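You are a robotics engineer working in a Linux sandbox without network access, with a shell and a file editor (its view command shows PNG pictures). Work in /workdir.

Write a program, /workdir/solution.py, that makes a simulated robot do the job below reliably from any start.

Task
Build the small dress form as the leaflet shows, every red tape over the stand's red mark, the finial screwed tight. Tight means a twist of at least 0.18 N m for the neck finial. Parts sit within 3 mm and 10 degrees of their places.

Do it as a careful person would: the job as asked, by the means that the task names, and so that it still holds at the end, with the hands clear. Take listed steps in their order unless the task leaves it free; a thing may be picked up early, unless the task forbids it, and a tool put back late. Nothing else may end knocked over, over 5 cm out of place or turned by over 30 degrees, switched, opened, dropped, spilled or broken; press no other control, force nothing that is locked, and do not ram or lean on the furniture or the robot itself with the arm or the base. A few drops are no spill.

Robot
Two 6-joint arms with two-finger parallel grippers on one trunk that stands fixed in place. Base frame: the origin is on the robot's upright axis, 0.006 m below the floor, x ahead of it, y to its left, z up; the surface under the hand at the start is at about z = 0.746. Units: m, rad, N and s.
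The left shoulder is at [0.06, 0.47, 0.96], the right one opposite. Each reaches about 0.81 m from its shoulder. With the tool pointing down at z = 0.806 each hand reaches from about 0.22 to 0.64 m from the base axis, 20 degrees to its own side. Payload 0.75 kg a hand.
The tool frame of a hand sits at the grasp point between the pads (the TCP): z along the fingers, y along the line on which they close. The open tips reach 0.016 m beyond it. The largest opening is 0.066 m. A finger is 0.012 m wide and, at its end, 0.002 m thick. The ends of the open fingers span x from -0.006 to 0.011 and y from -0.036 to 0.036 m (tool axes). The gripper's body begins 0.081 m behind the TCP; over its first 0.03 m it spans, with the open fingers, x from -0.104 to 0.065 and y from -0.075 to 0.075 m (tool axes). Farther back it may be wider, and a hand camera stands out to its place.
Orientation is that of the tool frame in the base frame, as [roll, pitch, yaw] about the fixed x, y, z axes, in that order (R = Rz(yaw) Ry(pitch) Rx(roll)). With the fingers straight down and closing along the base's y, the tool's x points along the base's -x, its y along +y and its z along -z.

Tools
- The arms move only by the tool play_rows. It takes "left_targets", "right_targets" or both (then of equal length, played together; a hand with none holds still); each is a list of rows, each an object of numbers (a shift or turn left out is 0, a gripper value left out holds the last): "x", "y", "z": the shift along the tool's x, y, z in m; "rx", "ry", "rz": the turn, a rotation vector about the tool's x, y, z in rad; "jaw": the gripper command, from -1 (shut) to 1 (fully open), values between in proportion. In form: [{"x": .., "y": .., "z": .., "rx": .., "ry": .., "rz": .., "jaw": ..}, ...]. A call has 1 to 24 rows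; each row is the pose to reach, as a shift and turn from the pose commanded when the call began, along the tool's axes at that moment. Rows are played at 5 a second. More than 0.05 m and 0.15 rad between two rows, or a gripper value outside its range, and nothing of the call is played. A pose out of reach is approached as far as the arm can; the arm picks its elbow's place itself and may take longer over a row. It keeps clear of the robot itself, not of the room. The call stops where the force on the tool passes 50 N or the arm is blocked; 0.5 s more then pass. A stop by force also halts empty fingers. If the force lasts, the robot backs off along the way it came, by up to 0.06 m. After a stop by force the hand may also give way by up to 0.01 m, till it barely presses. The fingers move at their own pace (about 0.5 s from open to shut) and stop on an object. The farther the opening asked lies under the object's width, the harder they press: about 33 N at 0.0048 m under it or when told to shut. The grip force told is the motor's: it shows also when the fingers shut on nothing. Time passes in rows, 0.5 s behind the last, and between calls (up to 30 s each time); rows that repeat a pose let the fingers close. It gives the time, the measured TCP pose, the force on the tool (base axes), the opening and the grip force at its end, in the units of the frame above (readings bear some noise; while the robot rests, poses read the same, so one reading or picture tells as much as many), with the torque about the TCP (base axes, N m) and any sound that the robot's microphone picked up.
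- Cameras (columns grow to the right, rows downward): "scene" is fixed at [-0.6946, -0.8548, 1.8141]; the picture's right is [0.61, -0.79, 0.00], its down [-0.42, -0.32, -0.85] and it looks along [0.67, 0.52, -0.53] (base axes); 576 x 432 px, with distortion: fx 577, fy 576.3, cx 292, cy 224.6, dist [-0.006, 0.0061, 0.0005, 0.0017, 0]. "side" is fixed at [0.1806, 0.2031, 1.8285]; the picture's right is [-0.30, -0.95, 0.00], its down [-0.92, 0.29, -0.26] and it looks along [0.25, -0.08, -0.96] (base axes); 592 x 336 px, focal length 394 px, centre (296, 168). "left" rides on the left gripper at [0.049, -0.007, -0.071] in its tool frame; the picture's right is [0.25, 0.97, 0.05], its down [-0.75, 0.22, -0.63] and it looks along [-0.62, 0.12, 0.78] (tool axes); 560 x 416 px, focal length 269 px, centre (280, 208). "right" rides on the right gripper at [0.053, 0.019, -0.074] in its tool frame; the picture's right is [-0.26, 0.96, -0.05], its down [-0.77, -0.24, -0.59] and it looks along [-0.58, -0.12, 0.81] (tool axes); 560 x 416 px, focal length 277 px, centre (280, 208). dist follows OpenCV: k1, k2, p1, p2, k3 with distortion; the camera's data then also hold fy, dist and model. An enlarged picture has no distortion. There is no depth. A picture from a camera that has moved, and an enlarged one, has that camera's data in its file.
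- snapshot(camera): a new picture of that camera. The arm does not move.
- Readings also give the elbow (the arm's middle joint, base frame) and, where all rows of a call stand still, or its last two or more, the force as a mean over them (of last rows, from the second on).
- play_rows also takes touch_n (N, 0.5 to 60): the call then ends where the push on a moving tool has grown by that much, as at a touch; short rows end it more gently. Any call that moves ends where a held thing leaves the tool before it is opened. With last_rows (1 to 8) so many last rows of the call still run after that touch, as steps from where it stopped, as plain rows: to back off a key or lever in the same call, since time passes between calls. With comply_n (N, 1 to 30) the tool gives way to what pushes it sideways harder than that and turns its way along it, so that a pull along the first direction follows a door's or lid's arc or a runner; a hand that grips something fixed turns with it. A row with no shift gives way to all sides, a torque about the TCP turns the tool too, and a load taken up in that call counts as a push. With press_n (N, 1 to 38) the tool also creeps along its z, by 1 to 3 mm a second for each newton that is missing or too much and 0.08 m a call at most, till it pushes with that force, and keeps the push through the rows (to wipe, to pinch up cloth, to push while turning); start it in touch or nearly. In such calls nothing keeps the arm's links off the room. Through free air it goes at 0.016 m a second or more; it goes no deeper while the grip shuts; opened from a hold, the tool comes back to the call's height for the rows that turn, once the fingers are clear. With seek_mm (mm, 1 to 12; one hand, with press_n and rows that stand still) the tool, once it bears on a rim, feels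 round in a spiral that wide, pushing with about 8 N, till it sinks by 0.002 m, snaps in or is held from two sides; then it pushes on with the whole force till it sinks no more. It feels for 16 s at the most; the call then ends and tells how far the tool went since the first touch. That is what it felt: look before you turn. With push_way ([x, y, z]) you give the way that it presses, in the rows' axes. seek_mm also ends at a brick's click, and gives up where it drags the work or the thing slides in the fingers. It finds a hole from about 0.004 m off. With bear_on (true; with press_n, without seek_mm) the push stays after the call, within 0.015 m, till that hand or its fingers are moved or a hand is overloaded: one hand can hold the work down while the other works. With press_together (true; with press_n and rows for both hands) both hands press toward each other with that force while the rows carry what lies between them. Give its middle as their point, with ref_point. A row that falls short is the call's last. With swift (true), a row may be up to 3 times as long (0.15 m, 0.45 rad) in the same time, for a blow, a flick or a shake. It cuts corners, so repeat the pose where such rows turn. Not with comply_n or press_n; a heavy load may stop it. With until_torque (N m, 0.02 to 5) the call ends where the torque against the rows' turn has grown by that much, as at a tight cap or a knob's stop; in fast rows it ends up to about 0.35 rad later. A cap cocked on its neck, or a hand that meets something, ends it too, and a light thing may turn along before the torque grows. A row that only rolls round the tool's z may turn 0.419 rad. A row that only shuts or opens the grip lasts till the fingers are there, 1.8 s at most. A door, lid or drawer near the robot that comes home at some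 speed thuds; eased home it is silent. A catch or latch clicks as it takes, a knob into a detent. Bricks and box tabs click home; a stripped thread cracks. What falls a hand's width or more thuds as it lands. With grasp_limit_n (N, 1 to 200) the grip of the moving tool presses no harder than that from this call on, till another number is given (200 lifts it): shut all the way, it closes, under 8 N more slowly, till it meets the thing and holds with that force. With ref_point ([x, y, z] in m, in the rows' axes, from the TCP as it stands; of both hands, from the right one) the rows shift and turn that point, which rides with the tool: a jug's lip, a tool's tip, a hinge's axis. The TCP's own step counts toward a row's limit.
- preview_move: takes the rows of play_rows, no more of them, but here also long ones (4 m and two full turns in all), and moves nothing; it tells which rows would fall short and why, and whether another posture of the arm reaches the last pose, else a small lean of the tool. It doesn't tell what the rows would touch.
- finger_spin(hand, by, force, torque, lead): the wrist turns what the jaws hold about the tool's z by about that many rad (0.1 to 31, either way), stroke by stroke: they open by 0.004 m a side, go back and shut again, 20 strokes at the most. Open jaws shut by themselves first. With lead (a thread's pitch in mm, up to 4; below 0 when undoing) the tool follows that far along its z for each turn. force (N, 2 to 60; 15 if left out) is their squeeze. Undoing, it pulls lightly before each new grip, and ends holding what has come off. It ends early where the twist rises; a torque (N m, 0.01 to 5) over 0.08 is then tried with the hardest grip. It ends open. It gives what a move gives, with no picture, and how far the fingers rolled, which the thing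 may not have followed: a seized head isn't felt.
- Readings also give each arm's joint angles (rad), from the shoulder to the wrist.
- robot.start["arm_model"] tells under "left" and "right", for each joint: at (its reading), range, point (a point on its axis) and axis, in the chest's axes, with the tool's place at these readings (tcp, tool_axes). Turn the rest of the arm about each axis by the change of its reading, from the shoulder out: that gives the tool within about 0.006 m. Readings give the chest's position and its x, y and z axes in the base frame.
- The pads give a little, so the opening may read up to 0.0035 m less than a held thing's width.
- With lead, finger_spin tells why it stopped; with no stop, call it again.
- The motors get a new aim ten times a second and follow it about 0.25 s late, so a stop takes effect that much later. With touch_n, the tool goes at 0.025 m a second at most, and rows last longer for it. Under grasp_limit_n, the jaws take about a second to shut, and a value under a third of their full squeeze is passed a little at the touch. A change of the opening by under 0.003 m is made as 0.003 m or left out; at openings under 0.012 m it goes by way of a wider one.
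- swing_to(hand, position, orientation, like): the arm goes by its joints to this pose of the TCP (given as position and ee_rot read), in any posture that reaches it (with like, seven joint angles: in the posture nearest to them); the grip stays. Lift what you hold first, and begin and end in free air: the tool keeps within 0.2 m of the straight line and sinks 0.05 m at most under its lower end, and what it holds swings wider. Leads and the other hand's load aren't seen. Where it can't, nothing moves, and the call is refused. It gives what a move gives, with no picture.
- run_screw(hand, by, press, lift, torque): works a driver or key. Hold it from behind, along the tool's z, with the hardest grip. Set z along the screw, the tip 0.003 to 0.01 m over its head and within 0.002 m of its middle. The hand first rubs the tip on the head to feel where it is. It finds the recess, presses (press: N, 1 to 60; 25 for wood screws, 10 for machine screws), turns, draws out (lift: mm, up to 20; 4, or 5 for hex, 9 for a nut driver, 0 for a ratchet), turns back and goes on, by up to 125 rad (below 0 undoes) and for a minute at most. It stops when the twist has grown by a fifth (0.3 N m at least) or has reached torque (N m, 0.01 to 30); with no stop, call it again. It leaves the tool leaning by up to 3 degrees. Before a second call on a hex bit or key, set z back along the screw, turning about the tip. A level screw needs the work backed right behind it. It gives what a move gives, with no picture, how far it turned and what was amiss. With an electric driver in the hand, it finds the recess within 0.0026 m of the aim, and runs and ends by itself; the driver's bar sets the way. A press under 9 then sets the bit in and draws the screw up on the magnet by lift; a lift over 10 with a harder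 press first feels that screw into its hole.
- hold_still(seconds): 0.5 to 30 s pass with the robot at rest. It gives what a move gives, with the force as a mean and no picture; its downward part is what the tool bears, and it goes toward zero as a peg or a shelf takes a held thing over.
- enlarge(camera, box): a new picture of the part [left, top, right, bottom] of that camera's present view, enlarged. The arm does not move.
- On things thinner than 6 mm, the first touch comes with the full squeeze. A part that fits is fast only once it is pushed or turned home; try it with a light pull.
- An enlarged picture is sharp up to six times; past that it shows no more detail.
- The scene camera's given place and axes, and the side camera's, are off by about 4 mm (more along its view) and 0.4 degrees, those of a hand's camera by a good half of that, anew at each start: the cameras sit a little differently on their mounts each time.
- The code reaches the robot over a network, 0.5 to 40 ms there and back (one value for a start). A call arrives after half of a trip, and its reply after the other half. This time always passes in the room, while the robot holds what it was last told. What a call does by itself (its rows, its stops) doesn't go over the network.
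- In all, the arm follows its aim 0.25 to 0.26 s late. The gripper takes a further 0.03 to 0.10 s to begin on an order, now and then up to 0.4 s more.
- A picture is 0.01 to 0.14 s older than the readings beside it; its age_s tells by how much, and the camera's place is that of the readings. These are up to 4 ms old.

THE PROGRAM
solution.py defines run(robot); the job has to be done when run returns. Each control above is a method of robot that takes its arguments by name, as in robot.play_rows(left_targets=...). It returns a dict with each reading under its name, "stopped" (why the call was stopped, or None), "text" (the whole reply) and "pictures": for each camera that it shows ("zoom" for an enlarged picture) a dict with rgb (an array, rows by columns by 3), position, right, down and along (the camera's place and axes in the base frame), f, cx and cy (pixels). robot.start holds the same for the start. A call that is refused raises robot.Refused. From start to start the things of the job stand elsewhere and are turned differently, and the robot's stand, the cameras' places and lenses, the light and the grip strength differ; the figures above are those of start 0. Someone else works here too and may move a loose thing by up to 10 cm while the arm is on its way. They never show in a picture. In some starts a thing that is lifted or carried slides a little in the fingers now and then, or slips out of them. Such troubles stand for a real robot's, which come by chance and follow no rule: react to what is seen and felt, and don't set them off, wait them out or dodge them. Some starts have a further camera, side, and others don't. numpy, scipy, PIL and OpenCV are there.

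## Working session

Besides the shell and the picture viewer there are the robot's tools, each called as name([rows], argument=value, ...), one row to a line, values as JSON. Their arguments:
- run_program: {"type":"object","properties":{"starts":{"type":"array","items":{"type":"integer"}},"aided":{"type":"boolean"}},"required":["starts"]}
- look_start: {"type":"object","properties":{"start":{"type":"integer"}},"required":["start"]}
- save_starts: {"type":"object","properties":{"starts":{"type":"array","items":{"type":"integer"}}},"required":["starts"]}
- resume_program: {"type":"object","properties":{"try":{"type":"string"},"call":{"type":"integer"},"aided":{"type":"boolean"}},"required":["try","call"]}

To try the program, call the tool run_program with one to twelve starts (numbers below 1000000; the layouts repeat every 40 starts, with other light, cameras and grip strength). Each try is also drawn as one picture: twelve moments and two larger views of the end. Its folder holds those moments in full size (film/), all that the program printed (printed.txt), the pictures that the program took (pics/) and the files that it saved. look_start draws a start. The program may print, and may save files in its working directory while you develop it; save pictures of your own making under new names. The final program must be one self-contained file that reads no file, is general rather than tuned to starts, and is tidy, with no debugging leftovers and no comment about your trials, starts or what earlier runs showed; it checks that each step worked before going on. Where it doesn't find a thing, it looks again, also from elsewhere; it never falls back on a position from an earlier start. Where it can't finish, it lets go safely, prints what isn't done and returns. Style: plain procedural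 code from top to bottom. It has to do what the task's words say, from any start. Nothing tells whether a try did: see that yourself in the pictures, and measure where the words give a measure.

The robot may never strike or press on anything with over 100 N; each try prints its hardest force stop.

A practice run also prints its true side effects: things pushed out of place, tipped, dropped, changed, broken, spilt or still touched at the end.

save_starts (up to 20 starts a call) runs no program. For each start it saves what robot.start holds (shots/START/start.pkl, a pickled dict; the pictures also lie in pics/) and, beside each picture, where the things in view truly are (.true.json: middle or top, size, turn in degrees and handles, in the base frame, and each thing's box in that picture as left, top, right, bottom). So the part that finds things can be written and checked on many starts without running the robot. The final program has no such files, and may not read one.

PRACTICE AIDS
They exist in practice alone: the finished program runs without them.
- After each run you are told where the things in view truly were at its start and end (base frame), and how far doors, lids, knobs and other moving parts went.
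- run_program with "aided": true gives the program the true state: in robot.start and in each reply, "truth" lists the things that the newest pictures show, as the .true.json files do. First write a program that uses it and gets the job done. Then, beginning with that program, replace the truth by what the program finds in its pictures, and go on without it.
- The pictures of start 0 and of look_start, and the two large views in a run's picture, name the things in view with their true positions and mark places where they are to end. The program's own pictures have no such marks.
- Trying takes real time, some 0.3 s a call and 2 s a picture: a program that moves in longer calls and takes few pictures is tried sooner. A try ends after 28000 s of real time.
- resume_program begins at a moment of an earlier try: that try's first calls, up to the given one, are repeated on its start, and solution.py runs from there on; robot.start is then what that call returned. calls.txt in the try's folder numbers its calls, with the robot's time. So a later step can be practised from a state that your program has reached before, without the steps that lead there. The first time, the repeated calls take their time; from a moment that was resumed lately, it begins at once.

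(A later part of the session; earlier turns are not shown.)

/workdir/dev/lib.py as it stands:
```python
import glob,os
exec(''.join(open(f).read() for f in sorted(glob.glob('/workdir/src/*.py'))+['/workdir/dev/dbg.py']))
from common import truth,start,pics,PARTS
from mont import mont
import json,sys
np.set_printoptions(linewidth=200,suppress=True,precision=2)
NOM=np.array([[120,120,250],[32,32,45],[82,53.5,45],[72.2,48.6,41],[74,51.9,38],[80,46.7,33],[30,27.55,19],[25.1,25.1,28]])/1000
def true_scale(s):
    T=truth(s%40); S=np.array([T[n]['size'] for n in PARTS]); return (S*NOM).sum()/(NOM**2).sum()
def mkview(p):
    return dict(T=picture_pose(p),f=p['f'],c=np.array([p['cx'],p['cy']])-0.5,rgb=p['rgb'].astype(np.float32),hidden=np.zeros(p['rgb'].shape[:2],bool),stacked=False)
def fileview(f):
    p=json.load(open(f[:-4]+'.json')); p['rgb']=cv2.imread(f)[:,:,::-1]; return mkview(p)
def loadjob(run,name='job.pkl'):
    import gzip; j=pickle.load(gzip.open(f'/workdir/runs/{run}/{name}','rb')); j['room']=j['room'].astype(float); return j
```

```bash
cd /workdir && cat src/65_look.py; cat dev/hooks.py dev/t10.py
```

```text
# ---------------------------------------------------------------- looking

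def picture_pose(picture):
    axes = np.c_[picture["right"], picture["down"], picture["along"]]
    return pose(Rotation.from_matrix(axes).as_matrix(), picture["position"])


def view_of(job, hand, picture, q):
    """The picture as seen from where the hand is at joint angles q, with a mask of what the fingers hide."""
    view = dict(rgb=picture["rgb"].astype(np.float32), f=picture["f"], c=np.array([picture["cx"], picture["cy"]]) - 0.5,
                hand=hand, q=q, T=camera_pose(job, hand, q), stacked=False)
    return dict(view, hidden=finger_mask(view, true_pose(job, hand, q), opening(job, hand)))


def blank_view(job, hand):
    """The camera's present field of view, without a new picture."""
    return view_of(job, hand, job["lens"][hand], joints(job, hand))


def look(job, hand, at=None, reach=0.0):
    """A new picture by the hand's camera; with `at`, enlarged on what lies within `reach` of that point."""
    if at is None:
        picture = job["robot"].snapshot(camera=hand)["pictures"][hand]
    else:
        whole = blank_view(job, hand)
        (uv, depth), size = project(whole, at), np.array(whole["rgb"].shape[1::-1])
        half = size * np.clip(reach * whole["f"] / max(depth, 0.02) / size[1], 0.085, 0.49)
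        uv = np.clip(uv, half, size - 1 - half)
        picture = job["robot"].enlarge(camera=hand, box=np.r_[uv - half, uv + half].astype(int).tolist())["pictures"]["zoom"]
    return view_of(job, hand, picture, backward(hand, picture_pose(picture) @ inverse(job["mount"][hand])))


def screened(job, view, name, T):
    """The view with a mask of all that may hide a thing at T: nearer things, held parts, the robot, and the rod through it."""
    eye = view["T"][:3, 3]
    things = [(other, P) for other, P in standing(job).items() if other != name and norm(P[:3, 3] - eye) < norm(T[:3, 3] - eye)]
    things += [(job["held"][hand][0], held_pose(job, hand)) for hand in HANDS if job["held"][hand]]
    mask = np.uint8((on_level(view, pixel_grid(view), DECK_TOP)[..., 0] < DECK_FRONT) & (eye[2] > DECK_TOP))
    for other, P in things:
        mask |= silhouette(view, other, P, job["model"][SCALE])
    hand = OTHER[view["hand"]]
    centres, radii = arm_balls(job, hand, joints(job, hand), opening(job, hand))
    if name in job["mounted"]:
        rod = np.arange(MESH[name]["height"] * job["model"][SCALE], rod_above(job, name), 0.003)[:, None] * UP
        centres, radii = np.r_[centres, carry(T, rod)], np.r_[radii, np.full(len(rod), 0.0055)]
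    for uv, depth, radius in zip(*project(view, centres), radii):
        if depth > 0.05:
            cv2.circle(mask, uv.astype(int).tolist(), int(1.2 * radius * view["f"] / depth), 1, -1)
    return dict(view, hidden=view["hidden"] | (cv2.dilate(mask, np.ones((7, 7), np.uint8)) > 0), stacked=name in job["mounted"])


def best_fit(job, view, guesses, radius, share):
    """The guess (name, pose) that fits best within `radius` of its place, if it fits well and that share of it shows."""
    scale = job["model"][SCALE]
    zooms = (0.96, 1, 1.04) if job["calibrated"] else np.exp(np.arange(-3, 4) * 0.05)
    fits = [fit_shape(view, name, T, scale, LOOSE_FIT, 2.5) for _, name, T in search_shapes(view, guesses, scale, radius, zooms)[:5]]
    fit = max(filter(None, fits), key=lambda fit: fit["score"], default=None)
    return fit if fit and fit["score"] > (0.78 if fit["name"] == "finial" else 0.66) and fit["share"] > share else None


def ways_round(job, name, T):
    """The poses in which the part has nearly the same outline, and how much speaks for each."""
    poses = spun(T, circle(LOOK_ALIKES[name]))
    return poses, np.interp(yaw_of(poses), circle(144), job["votes"][name], period=2 * np.pi)


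def way_round_known(job, name):
    votes = np.sort(ways_round(job, name, job["places"][name])[1])
    return votes[-1] > 0.3 or (votes[:-1] < -0.25).all()


def note(job, view, fit):
    """Takes in a fit of a thing that stands on the table: which way its red mark faces, its place, and the sighting."""
    name, known = fit["name"], job["places"].get(fit["name"])
    if known is None or job["calibrated"] and norm(known[:2, 3] - fit["T"][:2, 3]) > 0.007:
        job["moves"][name] += 1
        job["votes"][name] = np.zeros(144)
    for T in spun(fit["T"], circle(LOOK_ALIKES[name])):
        _, uv, normals, kinds = expected_edges(view, name, T, fit["scale"])
        mark = np.isin(kinds, (TAPE, DIAMOND)) & visible(view, uv)
        if mark.sum() >= (12 if name == "stand" else 5):
            vote = find_edges(view, uv[mark], normals[mark], kinds[mark], max(3, 4 * view["px_per_mm"]))[1].mean() - 0.4
            job["votes"][name] += vote * (abs(wrap(circle(144) - yaw_of(T))) <= min(0.3, np.pi / LOOK_ALIKES[name]))
    poses, votes = ways_round(job, name, fit["T"])
    if votes.max() > votes[0]:
        fit = fit_shape(view, name, poses[votes.argmax()], fit["scale"], LOOSE_FIT, 4) or fit
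    job["sightings"].append(dict(sighting_from(view, fit), spot=(name, job["moves"][name])))
    if job["calibrated"]:
        calibrate(job)
    job["places"][name] = on_table(job, sighted_pose(job, job["sightings"][-1]))
    job["lost"].pop(name, None)


def on_table(job, T):
    return pose(rot_z(yaw_of(T)), np.r_[T[:2, 3], job["model"][TABLE]])


def scan(job, hand, names):
    """Looks closely at each patch in the camera's view that may be one of these things."""
    view = look(job, hand)
    if not job["calibrated"]:
        job["tint"][hand] = table_tint([v for v in job["views"] if v["hand"] == hand] + [view], job["model"][TABLE])
    view["bare"] = like_tint(view, job["tint"][hand])
    job["views"].append(view)
    for blob in blobs(view, job["tint"][hand], job["model"][TABLE]):
        radius, foot = blob["radius"], np.r_[blob["place"][:2], job["model"][TABLE]]
        guesses = [(name, pose(rot_z(yaw), foot)) for name in names for yaw in circle(24)[:SEARCH_TURNS[name]]
                   if (radius < 0.025 if MESH[name]["radius"] < 0.02 else radius > 0.017)]
        if guesses and all(norm(T[:2, 3] - foot[:2]) > 0.025 for name, T in job["places"].items() if name not in names):
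            close = look(job, hand, blob["place"], 0.085 if blob["shade"] < 0.9 and radius > 0.022 else 0.058 if radius > 0.02 else 0.04)
            fit = best_fit(job, close, guesses, 0.012 + 0.6 * radius, 0.65)
            if fit:
                note(job, close, fit)


def look_for(job, hand, name, T, share=0.45):
    """Looks from where the hand is for a thing near the pose T. Gives the view, and the fit if there is one."""
    view = look(job, hand, carry(T, UP * min(MESH[name]["height"] / 2, 0.02)), 0.018 + 1.1 * MESH[name]["radius"])
    view = screened(job, view, name, T)
    turns = circle(1 if name == "stand" else LOOK_ALIKES[name])
    return view, best_fit(job, view, [(name, P) for P in spun(T, turns)], 0.012, share)


def in_plain_view(job, view, name, T):
    return share_shown(view, name, expected_edges(view, name, T, job["model"][SCALE])) > 0.6


def confirm(job, hand, name):
    """Measures a thing's place anew from where the hand is. False if it isn't there, None if the place is hidden."""
    view, fit = look_for(job, hand, name, job["places"][name])
    if fit:
        note(job, view, fit)
        return True
    return False if in_plain_view(job, view, name, job["places"][name]) else None


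def go_and_see(job, target, hands=HANDS, facing=np.zeros(3), skip=()):
    """Takes a hand to a new clear view of the target, from the side `facing` if it can. Gives the hand, or None."""
    rng, options = job["random"], []
    for hand in hands:
        R = pointing(rng.uniform(-np.pi, np.pi, 3000), rng.uniform(0.8, 2.8, 3000), rng.normal(0, 0.8, 3000))
        clear = rng.choice([(-0.7, -0.45, 1), (0.7, -0.45, 1)] if job["held"][hand] else [(0, -0.3, 1)], 3000)
        ray = np.einsum("nij,nj->ni", R @ job["mount"][hand][:3, :3], unit(clear))
        eye = target - ray * rng.uniform(0.32 if job["held"][hand] else 0.18, 0.45, (3000, 1))
        q = joints_for(job, hand, pose(R, eye - R @ job["mount"][hand][:3, 3]))
        q, eye, ray = (a[(joint_room(q) > 0.03) & (ray[:, 2] < -0.45)] for a in (q, eye, ray))
        blocked = gaps(job, target + (eye - target)[:, None] * np.linspace(0.2, 1, 15)[:, None], skip).min(1) < 0.015
        stale = sum(np.exp(-norm(eye - before) / 0.12) for before in job["viewpoints"][-4:])
        cost = 0.3 * norm((q - joints(job, hand)) * LEVERS) + 3 * norm(eye - target) - 2 * ray @ -facing + abs(ray[:, 2] + 0.8) + blocked + 2 * stale
        free = slack(job, hand, q) > 0.035
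        options += [(c, hand, a, e) for c, a, e in zip(cost[free], q[free], eye[free])]
    for _, hand, q, eye in sorted(options, key=lambda option: option[0])[:5]:
        use(job, hand)
        if go(job, hand, q):
            job["viewpoints"].append(eye)
            return hand
    return None


def find(job, name):
    """Searches the table for a thing: round the place where it was last, then wherever it was looked at least."""
    near = job["lost"].get(name)
    taken = job["mounted"] + [held[0] for held in job["held"].values() if held]
    cells = cell_centres()[ndimage.binary_dilation(ndimage.binary_fill_holes(job["table"] > 0), iterations=2)]
    cells = np.c_[cells, np.full(len(cells), job["model"][TABLE] + 0.015)]
    interest = 1 + 3.0 * (gaps(job, cells) < 0) if near is None else 0.03 + np.exp(-(norm(cells[:, :2] - near[:2]) / 0.12) ** 2)
    for _ in range(16):
        targets = job["random"].choice(cells, 150)
        covered = np.exp(-(norm(targets[:, None] - cells) / 0.1) ** 2)
        best = (covered @ interest).argmax()
        interest = interest * (1 - 0.75 * covered[best])
        hand = go_and_see(job, targets[best])
        if hand:
            scan(job, hand, [other for other in THINGS if other not in job["places"] and other not in taken])
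        if name in job["places"]:
            return
    raise RuntimeError(f"the {name} cannot be found")


def make_sure_of(job, name):
    """Looks at a thing from further sides till it is clear where its red mark is."""
    for attempt in range(8):
        if way_round_known(job, name):
            return
        poses, votes = ways_round(job, name, job["places"][name])
        facing = -poses[np.argsort(-votes)[attempt % 2]][:3, 1]
        hand = go_and_see(job, poses[0][:3, 3] + 0.015 * UP, facing=facing, skip=(name,))
        if hand and confirm(job, hand, name) is False and attempt % 3 == 2:
            lose(job, name, poses[0][:3, 3])
    raise Setback(f"the red mark of the {name} cannot be seen")


def measure_stand(job, hand):
    """Measures the stand's place with this hand's camera, till two views agree on it."""
    before, seen = job["places"]["stand"][:3, 3], []
    job["moves"]["stand"] += 1
    for attempt in range(7):
        if go_and_see(job, before + 0.015 * UP, [hand], skip=["stand"]) and confirm(job, hand, "stand"):
            seen += [job["places"]["stand"][:3, 3]] * bool(job["sightings"][-1]["score"] > 0.8)
        if len(seen) > 1 and norm(seen[-1] - seen[:-1]).min() < 0.0015 or attempt > 2 and not seen:
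            break
    if not seen:
        lose(job, "stand", before)
    job["places"]["stand"] = pose(job["places"]["stand"][:3, :3], np.median(seen, 0))
    job["measured"] = hand


def stand_has_moved(job, hand):
    """Whether the other hand's camera misses the stand at its place."""
    T = job["places"]["stand"]
    view, fit = look_for(job, OTHER[hand], "stand", T)
    return norm(np.cross(fit["T"][:3, 3] - T[:3, 3], unit(T[:3, 3] - view["T"][:3, 3]))) > 0.009 if fit else in_plain_view(job, view, "stand", T)


def is_seated(job, hand, name):
    """Whether the part is seen on its seat: from where the hand is, or else from elsewhere."""
    T = seat(job, name)
    for attempt in range(4):
        if attempt == 0 or go_and_see(job, T[:3, 3] + 0.015 * UP, [hand], skip=THINGS):
            fit = look_for(job, hand, name, T)[1]
            if fit and norm((fit["T"][:3, 3] - T[:3, 3]) / [0.01, 0.01, 0.0035]) < 1:
                return True
    return False


def survey(job):
    """Looks the table over with both hands, calibrates the arms on what they see, and maps what is in the way."""
    for hand in HANDS:
        for x, y, heading, dip in SURVEY:
            T = pose(pointing(np.radians(heading) * SIDE[hand], np.radians(dip)), [x, y * SIDE[hand], SURVEY_HEIGHT])
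            if go(job, hand, backward(hand, T)):
                scan(job, hand, THINGS)
        park(job, hand)
    if len(job["sightings"]) < 6:
        raise RuntimeError("the parts cannot be made out")
    calibrate(job)
    job["calibrated"], job["places"] = True, {}
    job["sightings"] = [s for s in job["sightings"] if s["misfit"] < 8]
    for sighting in sorted(job["sightings"], key=lambda s: s["score"] - 0.05 * s["misfit"]):
        job["places"][sighting["name"]] = on_table(job, sighted_pose(job, sighting))
    build_map(job)
    for name in THINGS:
        if name not in job["places"]:
            find(job, name)
            build_map(job)
trace('survey','find','make_sure_of','take','set_down','thread_on','screw_on','slide_stand','clear_space','clear_hands')
DEV['ims']=[]; DEV['rec']={}
import copy
def rec(job,*a): DEV['rec'][DEV['n']+1]=copy.deepcopy((a,dict({k:job[k] for k in('model','places','mounted','held','lost')},readings={k:v for k,v in job['readings'].items() if k not in('pictures','truth')})))
_fit=fit_shape
def fit_shape(view,*a):
    f=_fit(view,*a)
    if f and (DEV.get('view') is not view or f['score']>DEV['fit']['score']): DEV['view'],DEV['fit']=view,f
    return f
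def keep(text):
    if DEV.get('view') is None: return ()
    DEV['ims'].append(draw(DEV['view'],DEV['fit'],240,'%d %s'%(DEV['n'],text))); return round(DEV['fit']['score'],2),round(DEV['fit']['share'],2)
_lf=look_for
def look_for(job,hand,name,T,*a):
    DEV['view']=None; rec(job,'look_for',hand,name,T,*a); v,f=_lf(job,hand,name,T,*a); log('look',DEV['n'],hand,name,bool(f),*keep('c'),*(('off',(twist_between(T,f['T'])*np.repeat([1000,57.3],3)).round(1),'err',err(job,name,pose(rot_z(yaw_of(f['T'])),f['T'][:3,3]),False)) if f else ('plain',in_plain_view(job,v,name,T)))); return v,f
_sih=see_in_hand
def see_in_hand(job,hand,name,T,*a):
    DEV['view']=None; rec(job,'see_in_hand',hand,name,T,*a); r=_sih(job,hand,name,T,*a); log('in hand',DEV['n'],name,*keep('h'),'opening',opening(job,hand),*(('NONE',) if r is None else ('moved',(twist_between(T,r)*np.repeat([1000,57.3],3)).round(1),'err',err(job,name,r,False)))); return r
_lower=lower
def lower(job,hand,goal,height,step):
    n=job['held'][hand][0]
    if step==0.0015:
        a,b=err(job,n,held_pose(job,hand)),err(job,'stand',job['places']['stand'])
        if len(a): log('AT TIP',n,hand,'true miss',(held_pose(job,hand)[:2,3]-job['places']['stand'][:2,3])*1000-a[:2]+b[:2],'yaw',round(a[3]-b[3],1)*(n not in ROUND))
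    r=_lower(job,hand,goal,height,step); log('lower %.0f (tip%+.0f) lag %.1f'%(height*1000,(height-rod_above(job,n))*1000,(r-height)*1000),(held_pose(job,hand)[:2,3]-goal[:2,3])*1000,job['readings'][hand+'_ft_force']); return r
_turn=turn_finial
def turn_finial(job,hand,finial,step,free):
    q=joints(job,hand)[5]; g=(tool_pose(job,hand)[:3,3]-finial[:3,3])*1000; r=_turn(job,hand,finial,step,free); t=tru(job,'finial')
    log('STROKE',DEV['n'],'%.2f'%abs(q-joints(job,hand)[5]),'above %.1f'%((finial[2,3]-seat(job,'finial')[2,3])*1000),'free',free,'felt',(r*100).round().astype(int)[-16:],opening(job,hand),'z %.1f'%g[2],*((t['centre'],t['yaw'],DEV['T'][LONG['stand']]['yaw']) if t else ())); return r
_ns=next_step
def next_step(job):
    DEV['step']=DEV.get('step',0)+1; dump(job,'job%d.pkl'%(DEV['n'] if DEV['step']>1 else 0))
    try: return _ns(job)
    except Setback as e: log('SETBACK',DEV['n'],e); print('setback:',e); raise
def sheets():
    I=DEV['ims']; pickle.dump([cv2.imencode('.jpg',i)[1] for i in I],open('fits.pkl','wb')); pickle.dump(DEV['rec'],open('rec.pkl','wb'))
_nj=new_job
def new_job(robot):
    job=_nj(Spy(robot)); job['side']='side' in robot.start['pictures']; DEV['job']=job; return job
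_run=run
def run(robot):
    try: _run(robot)
    except Exception: log(traceback.format_exc()); print('CRASH',traceback.format_exc()[-200:])
    dump(DEV['job']); sheets()
```

```bash
cd /workdir && cat dev/why.py dev/sim.py dev/mkr.sh dev/t11.py dev/sub.py; ls runs | tail -30
```

```text
from lib import *
def why(run,name,pk='job0.pkl',k=7,alone=False):
    job=loadjob(run,pk); P=job['places'][name]; print('==',run,name,P[:3,3],'scale %.3f'%job['model'][SCALE]); R=[]
    if alone: job['places']={n:T for n,T in job['places'].items() if n in(name,)}
    grip=grips(job,name,GRIP_SKEWS); T=(spins(name,P)[:,None]@grip).reshape(-1,4,4)
    for h in HANDS:
        q=joints_for(job,h,np.stack([backed(T,APPROACH),backed(T,APPROACH/2),T,raised(T,LIFT)],-3)); room=joint_room(q); jump=abs(np.diff(q,axis=-2)).max((-1,-2))
        gap,radii=ball_gaps(job,h,q,jaws_for(name),skip={name}); short=gap-(0.0015+0.25*radii)
        for i in range(len(T)):
            w=np.unravel_index(short[i].argmin(),short[i].shape); g=inverse(P)@T[i]
            R.append((min(room[i].min(),0)+min(short[i].min()*10,0)+min(0.8-jump[i],0),h,'head %d dip %d'%(np.degrees(yaw_of(spun(T[i],np.pi/2)))-90,np.degrees(np.arctan2(-g[2,2],-g[2,0]))),'room',room[i],'jump %.1f short %.0f'%(jump[i],short[i].min()*1000),int(w[0]),int(w[1]),q[i,2]))
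    for r in sorted(R,key=lambda r:-r[0])[:k]: print(*r[1:])
    return job
if __name__=='__main__':
    why('029_start9','column',k=4); why('029_start10','column',k=4); why('029_start17','waist',k=4); why('029_start4','bust',k=4); why('029_start4','waist',alone=True,k=4)
from offline import *
def fake_take(job,n,o):
    c=choose_grip(job,n)
    if c is None: raise Exception('no grip '+n)
    h,T=c; g=inverse(job['places'].pop(n))@T; job['held'][h]=(n,inverse(g)); sk=round(np.degrees(np.arcsin(min(abs(g[:2,1]))))) if n not in ROUND else 0
    o.append('%s%d%s'%(h[0].upper(),round(np.degrees(np.arctan2(-g[2,2],-g[2,0]))),'s%d'%sk if sk else '')); return h,g
def fake_put(job,n,h): job['places'][n]=choose_stopover(job,h); job['held'][h]=None
for a in sys.argv[1:]:
    try: job=fake(int(a)) if a.isdigit() else loadjob(a,'job0.pkl')
    except KeyError: print(a,'no data'); continue
    o=[]; t=time.time()
    try:
      for k in range(3):
        if stand_is_handy(job): break
        h,hold,goal,space,names=choose_slide(job); tw=twist_between(job['places']['stand'],goal); job['kept_free']=space
        for n in sorted(names): o.append(n[:2]+'>'); fake_put(job,n,fake_take(job,n,o)[0])
        job['kept_free']=[]; o.append('[S%s %dmm %d° %ds]'%(h[0],norm(tw[:3])*1000,np.degrees(tw[5]),time.time()-t)); job['places']['stand']=goal
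      for n in ORDER:
        o.append(' '+n[:2]+':')
        for it in range(6):
            h,g=fake_take(job,n,o)
            if rod_effort(job,h,n,g[None]).min()<np.inf: job['held'][h]=None; job['mounted'].append(n); break
            fake_put(job,n,h)
        else: raise Exception('loop')
    except Exception as e: o.append(' FAIL '+repr(e)[:60]+str(shut_in(job,job['places']['stand'])))
    print(a,'%ds'%(time.time()-t),''.join(o),flush=True)
#!/bin/bash
# usage: mkr.sh test run [pkl]
cd /workdir; dev/mk.sh $1
python3 -c "
import base64
open('/workdir/solution.py','a').write('\nBLOB=%r\n'%base64.b85encode(open('/workdir/runs/$2/${3:-job.pkl}','rb').read()).decode())"
def run(robot):
    job=resumed(robot,BLOB)
    try:
        try: build(job); print('built')
        except (Setback,RuntimeError) as e: print('not done',e)
        clear_hands(job)
    except Exception: log(traceback.format_exc()); print('CRASH',traceback.format_exc()[-200:])
    dump(job); sheets()
def sub(f,a,b):
    f='/workdir/'+f; s=open(f).read(); assert s.count(a)==1,(f,a,s.count(a)); open(f,'w').write(s.replace(a,b))
018_start26
019_start3
019_start6
020_start6
021_start6
022_start6
023_start6
024_start6
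025_start0
025_start27
025_start3
025_start5
026_start0
026_start27
026_start3
026_start5
027_start27
028_start27
029_start1
029_start10
029_start11
029_start12
029_start13
029_start17
029_start2
029_start4
029_start6
029_start7
029_start8
029_start9
```

```bash
cd /workdir && for r in 4 13 12; do echo == $r; grep -B9 -A1 "sticks" runs/029_start$r/log.txt | cut -c1-170 | head -48; done; echo; grep -h "tip-22" runs/029_*/log.txt | awk '{print $(NF-9>0?0:0)}' | sed 's/.*lag//' | awk '{print $1}' | sort -n | tr '\n' ' '
```

```text
== 4
  in hand 170 column 0.99 0.43 opening 0.0283 moved [ 0.9 -1.1  0.4 -0.5  0.2 -0. ] err [ 1.9 -2.1  1.1  0.   0. ]
 > thread_on right call 170 t 222 cpu 30
  look 173 left stand True 0.86 1.0 off [ 1.1 -2.1 -0.2 -0.  -0.1  0. ] err [ 2.9 -3.6  1.  -0.5  0. ]
  in hand 174 column 1.0 0.43 opening 0.0282 moved [-0.9  0.2  0.4 -1.2  2.  -0. ] err [ 1.3 -1.7  0.8  0.   3. ]
  in hand 177 column 0.99 0.43 opening 0.0282 moved [-0.3 -0.2 -0.2  0.   0.1  0. ] err [ 1.4 -1.3  0.6  0.   0. ]
  AT TIP column right true miss [0.99 1.02] yaw 0.0
  lower 235 (tip-8) lag 2.6 [-0.01  1.12] [1.0, 1.4, 2.4]
  lower 221 (tip-22) lag 8.5 [0.52 2.12] [-2.0, -0.7, 6.7]
  lower 268 (tip+25) lag -0.2 [-0.47 -0.4 ] [-0.2, -1.0, -2.5]
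 SETBACK 186 the column sticks on the rod
 > thread_on right call 186 t 245 cpu 31
== 13
  in hand 217 column 0.95 0.5 opening 0.0266 moved [ 0.6 -1.7  0.1 -0.2 -0.4 -0.1] err [ 7.  -1.2 -0.9  0.   1. ]
 > thread_on left call 217 t 235 cpu 38
  look 219 right stand True 0.92 1.0 off [0.7 1.2 0.1 0.  0.  0. ] err [ 6.4 -0.9 -0.5 -0.4  0. ]
  in hand 220 column 0.97 0.47 opening 0.0266 moved [ 0.2  0.1  0.  -0.2 -0.1 -0. ] err [ 6.5 -2.4 -0.7  0.   1. ]
  in hand 223 column 0.97 0.46 opening 0.0266 moved [ 0.1 -0.2  0.   0.1  0.  -0. ] err [ 6.8 -2.6 -0.5  0.   1. ]
  AT TIP column left true miss [ 0.12 -1.03] yaw 0.0
  lower 214 (tip-8) lag 3.5 [ 2.81 -0.87] [1.3, -0.9, 2.0]
  lower 200 (tip-22) lag 14.0 [ 4.01 -3.89] [-0.5, 2.9, 12.3]
  lower 247 (tip+25) lag -0.7 [ 1.   -1.23] [-0.8, -1.1, -3.9]
 SETBACK 236 the column sticks on the rod
 > thread_on left call 236 t 257 cpu 38
  look 239 left stand True 0.86 1.0 off [ 0.9 -0.1 -0.1 -0.  -0.  -0.1] err [ 6.6 -2.3 -0.6 -0.5  0. ]
  look 241 left stand True 0.87 1.0 off [-0.   0.8 -0.6 -0.1  0.2  0.2] err [ 6.6 -1.4 -1.1 -0.3  0. ]
  look 244 right stand True 0.91 1.0 off [-0.3  1.5 -0.3  0.1  0.  -0. ] err [ 6.4 -0.5 -0.5 -0.4  0. ]
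  in hand 245 column 0.98 0.43 opening 0.0266 moved [-0.4  0.8  0.7  0.2  0.1  0. ] err [ 6.8 -1.9 -0.4  0.   0. ]
  in hand 248 column 0.99 0.44 opening 0.0266 moved [ 0.1 -0.4 -0.3 -0.1  0.1  0. ] err [ 6.6 -1.7  0.   0.   0. ]
  AT TIP column left true miss [ 1.17 -1.  ] yaw 0.0
  lower 214 (tip-8) lag 1.8 [ 2.28 -1.68] [0.0, -1.1, 2.1]
  lower 200 (tip-22) lag 14.1 [ 3.36 -4.7 ] [1.7, 2.9, 15.8]
  lower 247 (tip+25) lag -1.7 [ 2.12 -1.38] [-0.7, 0.0, -3.2]
 SETBACK 261 the column sticks on the rod
 > thread_on left call 261 t 295 cpu 39
== 12
  in hand 337 bust 0.9 0.63 opening 0.0499 moved [ 0.2  0.9 -0.6  0.   1.  -1.9] err [ 0.4  3.1 -0.7 -3.1  0. ]
 > thread_on left call 337 t 452 cpu 39
  look 340 right stand True 0.96 0.88 off [-1.6  1.6 -0.4  0.   0.2  0.1] err [ 0.7  3.1 -0.4  0.   0. ]
  in hand 341 bust 0.81 0.58 opening 0.0489 moved [ 0.   3.4  2.3 -1.  -3.4  0. ] err [ 0.9  1.8 -0.5 -8.   4. ]
  in hand 344 bust 0.81 0.58 opening 0.0489 moved [-0.1 -0.1  0.4  0.2 -0.3  0. ] err [ 0.2  2.1  0.8 -8.1  1. ]
  AT TIP bust left true miss [ 1.9  -0.79] yaw -8.1
  lower 90 (tip-8) lag -0.0 [-0.4   0.71] [8.2, -9.6, 1.7]
  lower 76 (tip-22) lag 13.0 [ 0.13 -1.2 ] [2.5, -1.4, 13.2]
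  lower 123 (tip+25) lag -1.9 [-0.07  1.14] [-6.5, 8.1, -3.9]
 SETBACK 350 the bust sticks on the rod
 > thread_on left call 350 t 473 cpu 39
  look 352 left stand True 0.96 0.96 off [-0.7 -0.3 -0.3  0.   0.   0. ] err [ 1.5  1.2 -0.2 -0.1  0. ]
  look 354 left stand True 0.96 0.86 off [ 0.2  0.6 -0.8  0.1  0.   0.1] err [ 1.7  1.7 -0.7 -0.   0. ]
  look 356 right stand True 0.96 0.88 off [-0.9  1.6 -0.6  0.   0.2  0.1] err [ 0.9  2.9 -0.6  0.1  0. ]
  in hand 357 bust 0.84 0.58 opening 0.0489 moved [-0.2  0.2 -0.1 -0.1 -0.   0. ] err [-0.1  2.   0.3 -8.2  1. ]
  in hand 360 bust 0.83 0.58 opening 0.0489 moved [ 0.5  0.1 -0.1  0.  -0.   0. ] err [ 0.8  2.1  0.4 -8.8  0. ]
  AT TIP bust left true miss [ 0.92 -0.85] yaw -7.9
  lower 90 (tip-8) lag 0.7 [ 0.04 -0.3 ] [8.1, -9.4, 1.8]
  lower 76 (tip-22) lag 10.0 [-0.61 -0.64] [-0.4, 0.7, 2.2]
  lower 123 (tip+25) lag -0.3 [ 0.31 -0.43] [-7.9, 8.9, -3.8]
 SETBACK 366 the bust sticks on the rod
 > thread_on left call 366 t 498 cpu 40
--
  look 372 left stand True 0.97 0.95 off [-0.7 -0.3 -0.3  0.  -0.1 -0.1] err [ 2.1  1.4 -0.4 -0.1  0. ]
  look 375 right stand True 0.96 0.88 off [-1.6  1.1 -0.2 -0.   0.2  0.2] err [ 0.8  2.6 -0.2  0.1  0. ]
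  in hand 376 bust 0.74 0.61 opening 0.0481 moved [-0.1 -0.9 -2.4 -0.3  1.  -0.3] err [  0.8  -2.8  -3.6 -12.3   3. ]
  in hand 379 bust 0.73 0.62 opening 0.0481 moved [ 0.1  0.2  0.2 -0.1 -0.  -0. ] err [  0.6  -2.3  -3.8 -12.1   4. ]
  AT TIP bust left true miss [0.97 4.17] yaw -11.8
  lower 90 (tip-8) lag 0.7 [-1.34 -1.84] [3.3, -4.7, 1.8]
  lower 76 (tip-22) lag 6.2 [-1.39 -2.46] [7.6, -9.3, 1.8]
  lower 31 (tip-67) lag 47.0 [-1.57 -9.16] [0.2, -0.8, 25.7]
  lower 123 (tip+25) lag 0.4 [-0.82 -0.  ] [-7.8, 10.7, -3.7]
 SETBACK 386 the bust sticks on the rod
 > thread_on left call 386 t 534 cpu 41
--
  in hand 435 bust 0.82 0.48 opening 0.0455 moved [ 0.1 -0.4 -0.1 -0.3  0.1  0. ] err [ -0.7   3.    0.1 -11.9   1. ]
  AT TIP bust left true miss [2.9  1.19] yaw -12.1
  lower 90 (tip-8) lag 8.1 [ 1.11 -1.64] [-0.7, 2.5, 4.2]
  lower 103 (tip+5) lag 6.2 [ 0.12 -1.63] [-3.7, 3.0, -3.3]
  in hand 444 bust 0.81 0.48 opening 0.0455 moved [-0.1  0.4  0.4 -0.2 -0.1  0. ] err [ -0.5   3.3   0.3 -12.1   1. ]
  AT TIP bust left true miss [-0.11 -2.8 ] yaw -12.1
  lower 90 (tip-8) lag -1.2 [-0.18  0.89] [0.6, -2.8, 1.6]
  lower 76 (tip-22) lag 10.8 [ 0.67 -0.76] [1.8, -0.7, 10.2]
  lower 123 (tip+25) lag -7.4 [0.65 1.95] [-5.5, 7.3, -2.7]
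 SETBACK 453 the bust sticks on the rod
 > thread_on left call 453 t 608 cpu 43
--
  in hand 473 bust 0.82 0.48 opening 0.0455 moved [ 0.1 -0.1 -0.1 -0.  -0.   0. ] err [ -0.6   3.3   1.  -11.4   1. ]

-2.3 -1.3 -1.1 -0.8 -0.4 -0.4 -0.2 -0.1 -0.1 -0.0 -0.0 0.0 0.1 0.2 0.2 0.2 0.5 0.5 0.5 0.6 0.7 0.7 0.7 0.8 0.9 1.0 1.0 1.0 1.0 1.4 1.4 1.5 1.6 1.6 1.6 1.7 1.8 1.9 2.1 2.2 2.4 3.0 3.2 3.2 4.0 4.1 4.5 6.2 6.4 7.9 8.5 9.1 9.2 9.3 9.8 10.0 10.8 13.0 13.2 13.4 14.0 14.1 19.5 19.9 19.9 19.9 20.0 20.1 20.1 
```

```bash
cd /workdir/dev && python3 why.py; cat offline.py | head -40; cat mapv.py
```

```text
== 029_start9 column [0.73 0.18 0.73] scale 1.048
left head -4 dip 33 room [ 0.22  0.09 -0.08  0.04] jump 0.3 short 7 2 12 [ 0.49  1.25  0.76 -1.06  0.4   1.32]
left head -4 dip 27 room [ 0.2   0.08 -0.07  0.05] jump 0.3 short -2 2 13 [ 0.5   1.24  0.84 -1.53  0.38  1.79]
left head -184 dip 139 room [ 0.22  0.08 -0.11  0.01] jump 0.3 short -1 2 16 [ 0.48  1.28  0.64 -0.66  0.52 -2.22]
left head -4 dip 45 room [ 0.2   0.05 -0.18 -0.07] jump 0.4 short -0 2 12 [ 0.47  1.35  0.44 -0.46  0.67  0.71]
== 029_start10 column [0.19 0.11 0.74] scale 0.988
left head -173 dip 59 room [0.63 0.59 0.54 0.65] jump 0.1 short -2 2 36 [ 0.96  0.63  1.79  0.62  1.07 -2.43]
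left head -188 dip 59 room [0.49 0.48 0.46 0.51] jump 0.1 short -3 3 27 [ 1.    0.68  1.7   0.51  1.18 -2.55]
left head -188 dip 45 room [0.37 0.37 0.36 0.43] jump 0.1 short -7 1 1 [ 0.92  0.82  1.53  0.61  1.45 -2.62]
left head 6 dip 110 room [0.72 0.66 0.59 0.71] jump 0.1 short -7 2 34 [1.02 0.58 1.85 0.49 0.93 0.84]
== 029_start17 waist [0.53 0.12 0.74] scale 1.078
left head -79 dip 27 room [0.38 0.31 0.23 0.36] jump 0.1 short -12 2 12 [ 0.34  0.94  1.49  1.72  0.9  -2.33]
left head -79 dip 33 room [0.43 0.35 0.27 0.38] jump 0.1 short -12 2 12 [ 0.36  0.91  1.48  1.58  0.82 -2.19]
left head -259 dip 139 room [0.46 0.38 0.29 0.4 ] jump 0.1 short -14 3 7 [0.38 0.88 1.45 1.38 0.75 1.14]
left head -79 dip 45 room [0.48 0.39 0.3  0.41] jump 0.1 short -16 2 12 [ 0.4   0.87  1.42  1.24  0.73 -1.85]
== 029_start4 bust [0.54 0.27 0.74] scale 1.055
left head -66 dip 59 room [0.62 0.53 0.44 0.55] jump 0.1 short -4 2 29 [ 0.22  0.73  1.61  0.76  0.66 -1.5 ]
left head -246 dip 125 room [0.61 0.53 0.44 0.55] jump 0.1 short -4 2 41 [0.19 0.74 1.66 0.97 0.65 1.42]
left head -66 dip 75 room [0.56 0.49 0.4  0.5 ] jump 0.1 short -6 2 29 [ 0.3   0.77  1.45  0.28  0.82 -1.01]
left head -246 dip 110 room [0.6  0.51 0.43 0.53] jump 0.1 short -6 2 41 [0.27 0.75 1.52 0.43 0.74 1.98]
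== 029_start4 waist [0.61 0.28 0.74] scale 1.055
left head -128 dip 125 room [0.23 0.17 0.11 0.2 ] jump 0.1 short 0 3 12 [ 0.52  1.07  0.94 -0.68  1.19 -1.39]
left head -128 dip 139 room [0.16 0.11 0.06 0.16] jump 0.1 short 2 2 16 [ 0.59  1.11  0.96 -0.94  1.25 -1.19]
left head 51 dip 33 room [0.11 0.07 0.02 0.13] jump 0.1 short 12 2 26 [ 0.61  1.15  0.94 -1.06  1.3   2.02]
left head 51 dip 45 room [0.19 0.14 0.09 0.18] jump 0.1 short 8 3 7 [ 0.57  1.09  0.96 -0.87  1.23  1.89]
from lib import *
def fake(s):
    T=truth(s); st=start(s)
    class R: start=st
    job=new_job(R); z=T[PARTS[0]]['foot_top_z'][0]; job['model'][TABLE]=z; job['model'][SCALE]=true_scale(s); job['calibrated']=True
    for n in THINGS: t=T[LONG[n]]; job['places'][n]=pose(rot_z(np.radians(t['yaw'])),t['centre'][:2]+[z])
    if s==21: T['dress form leaflet']=dict(centre=[0.713,0.246,0.88],yaw=-95,size=[.43,.2,.27])
    T={k:dict(dict(yaw=0,size=[.05,.05,.03]),**t) for k,t in T.items()}; t=T.get('dress form leaflet',dict(centre=[.68,.25,0],yaw=-90)); xy=cell_centres(); A=rot_z(np.radians(t['yaw']+90))[:2,:2]; d=(xy-t['centre'][:2])@A; H=CELL*np.arange(MAP_CELLS[2])
    bare=(d[...,0]>-.475)&(d[...,0]<.125)&(d[...,1]>-.675)&(d[...,1]<.235); solid=(d[...,:1]>.135)|(xy[...,:1]<DECK_FRONT)&(z+H<DECK_TOP)
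    for k,t in T.items():
        if k not in PARTS:
            e=abs((xy-t['centre'][:2])@rot_z(np.radians(t['yaw']))[:2,:2])[...,None,:]; w=np.array(t['size'][:2])/2*np.c_[H*0+1,1-H/t['size'][2]*('leaflet' in k)*0.8]+0.01
            m=(e<w).all(-1)&(H<t['size'][2]+.01); solid|=m; bare&=~m[...,0]
    for hand in HANDS: solid |= (norm(xy - SHOULDER[hand][:2]) < 0.065)[..., None] & (z + H < SHOULDER[hand][2] + 0.03)
    job["room"] = (ndimage.distance_transform_edt(~solid) - ndimage.distance_transform_edt(solid) - 0.5 + solid) * CELL
    job["table"] = ndimage.distance_transform_edt(bare & (xy[..., 0] > DECK_FRONT)) * CELL
    return job
def fakes():
    for s in range(40):
        try: j=fake(s)
        except KeyError as e: print(s,'missing',e); continue
        yield s,j
if __name__=='__main__':
    for s,job in fakes():
        o=[]; t=time.time()
        for n in ORDER:
            g=grips(job,n); r=[rod_effort(job,h,n,g).min() for h in HANDS]; p=[table_effort(job,h,n,spins(n,job['places'][n]),g).min() for h in HANDS]
            o.append('%s %s|%s'%(n[:2],'%.1f'%min(p),'%.1f'%min(r))); job['places'][n]=seat(job,n)
        print(s,job['places']['stand'][:2,3],round(np.degrees(yaw_of(job['places']['stand']))),' '.join(o).replace('inf',' - ').replace('0.','.'))
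from lib import *
def mapim(job,z=0.02,k=5):
    R=job['room'][:,:,int(z/CELL)]; H=(job['room']<0).sum(2); im=np.zeros(R.shape+(3,),np.uint8)+90; im[job['table']>0]=(120,190,120); im[R<0]=np.c_[H*0,H*0+30,np.minimum(80+H*5,255)].reshape(R.shape[0],3,-1).transpose(0,2,1)[R<0]
    im=cv2.resize(im,None,fx=k,fy=k,interpolation=cv2.INTER_NEAREST); P=lambda p:tuple(int(v) for v in (((np.array(p[:2])-MAP_CORNER)/CELL+.5)*k)[::-1])
    for n,T in job['places'].items():
        cv2.polylines(im,[np.array([P(p) for p in carry(T,MESH[n]['V'][0]*job['model'][SCALE])])],True,(255,255,255),2); cv2.circle(im,P(carry(T,MESH[n]['V'][0,54])),3,(0,0,255),-1)
    im=np.ascontiguousarray(im[::-1,::-1]); h,w=im.shape[:2]
    for n,T in job['places'].items(): p=P(T[:3,3]); cv2.putText(im,n[:2],(w-p[0]-8,h-p[1]+4),0,0.45,(0,0,0))
    return im[25*k:130*k,45*k:180*k]
if __name__=='__main__':
    rows=[]
    for r in sys.argv[1:]:
        r,_,p=r.partition(':'); m=mapim(loadjob(r,'job%s.pkl'%p),k=4); f=glob.glob(f'/workdir/runs/{r}/pics/000_side.png')+glob.glob(f'/workdir/runs/{r}/pics/000_scene.png'); s=cv2.imread(f[0]); s=cv2.resize(s,(m.shape[1],s.shape[0]*m.shape[1]//s.shape[1]))[:306]
        rows.append(np.vstack([m,s]))
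    cv2.imwrite('m.png',np.hstack(rows))
```

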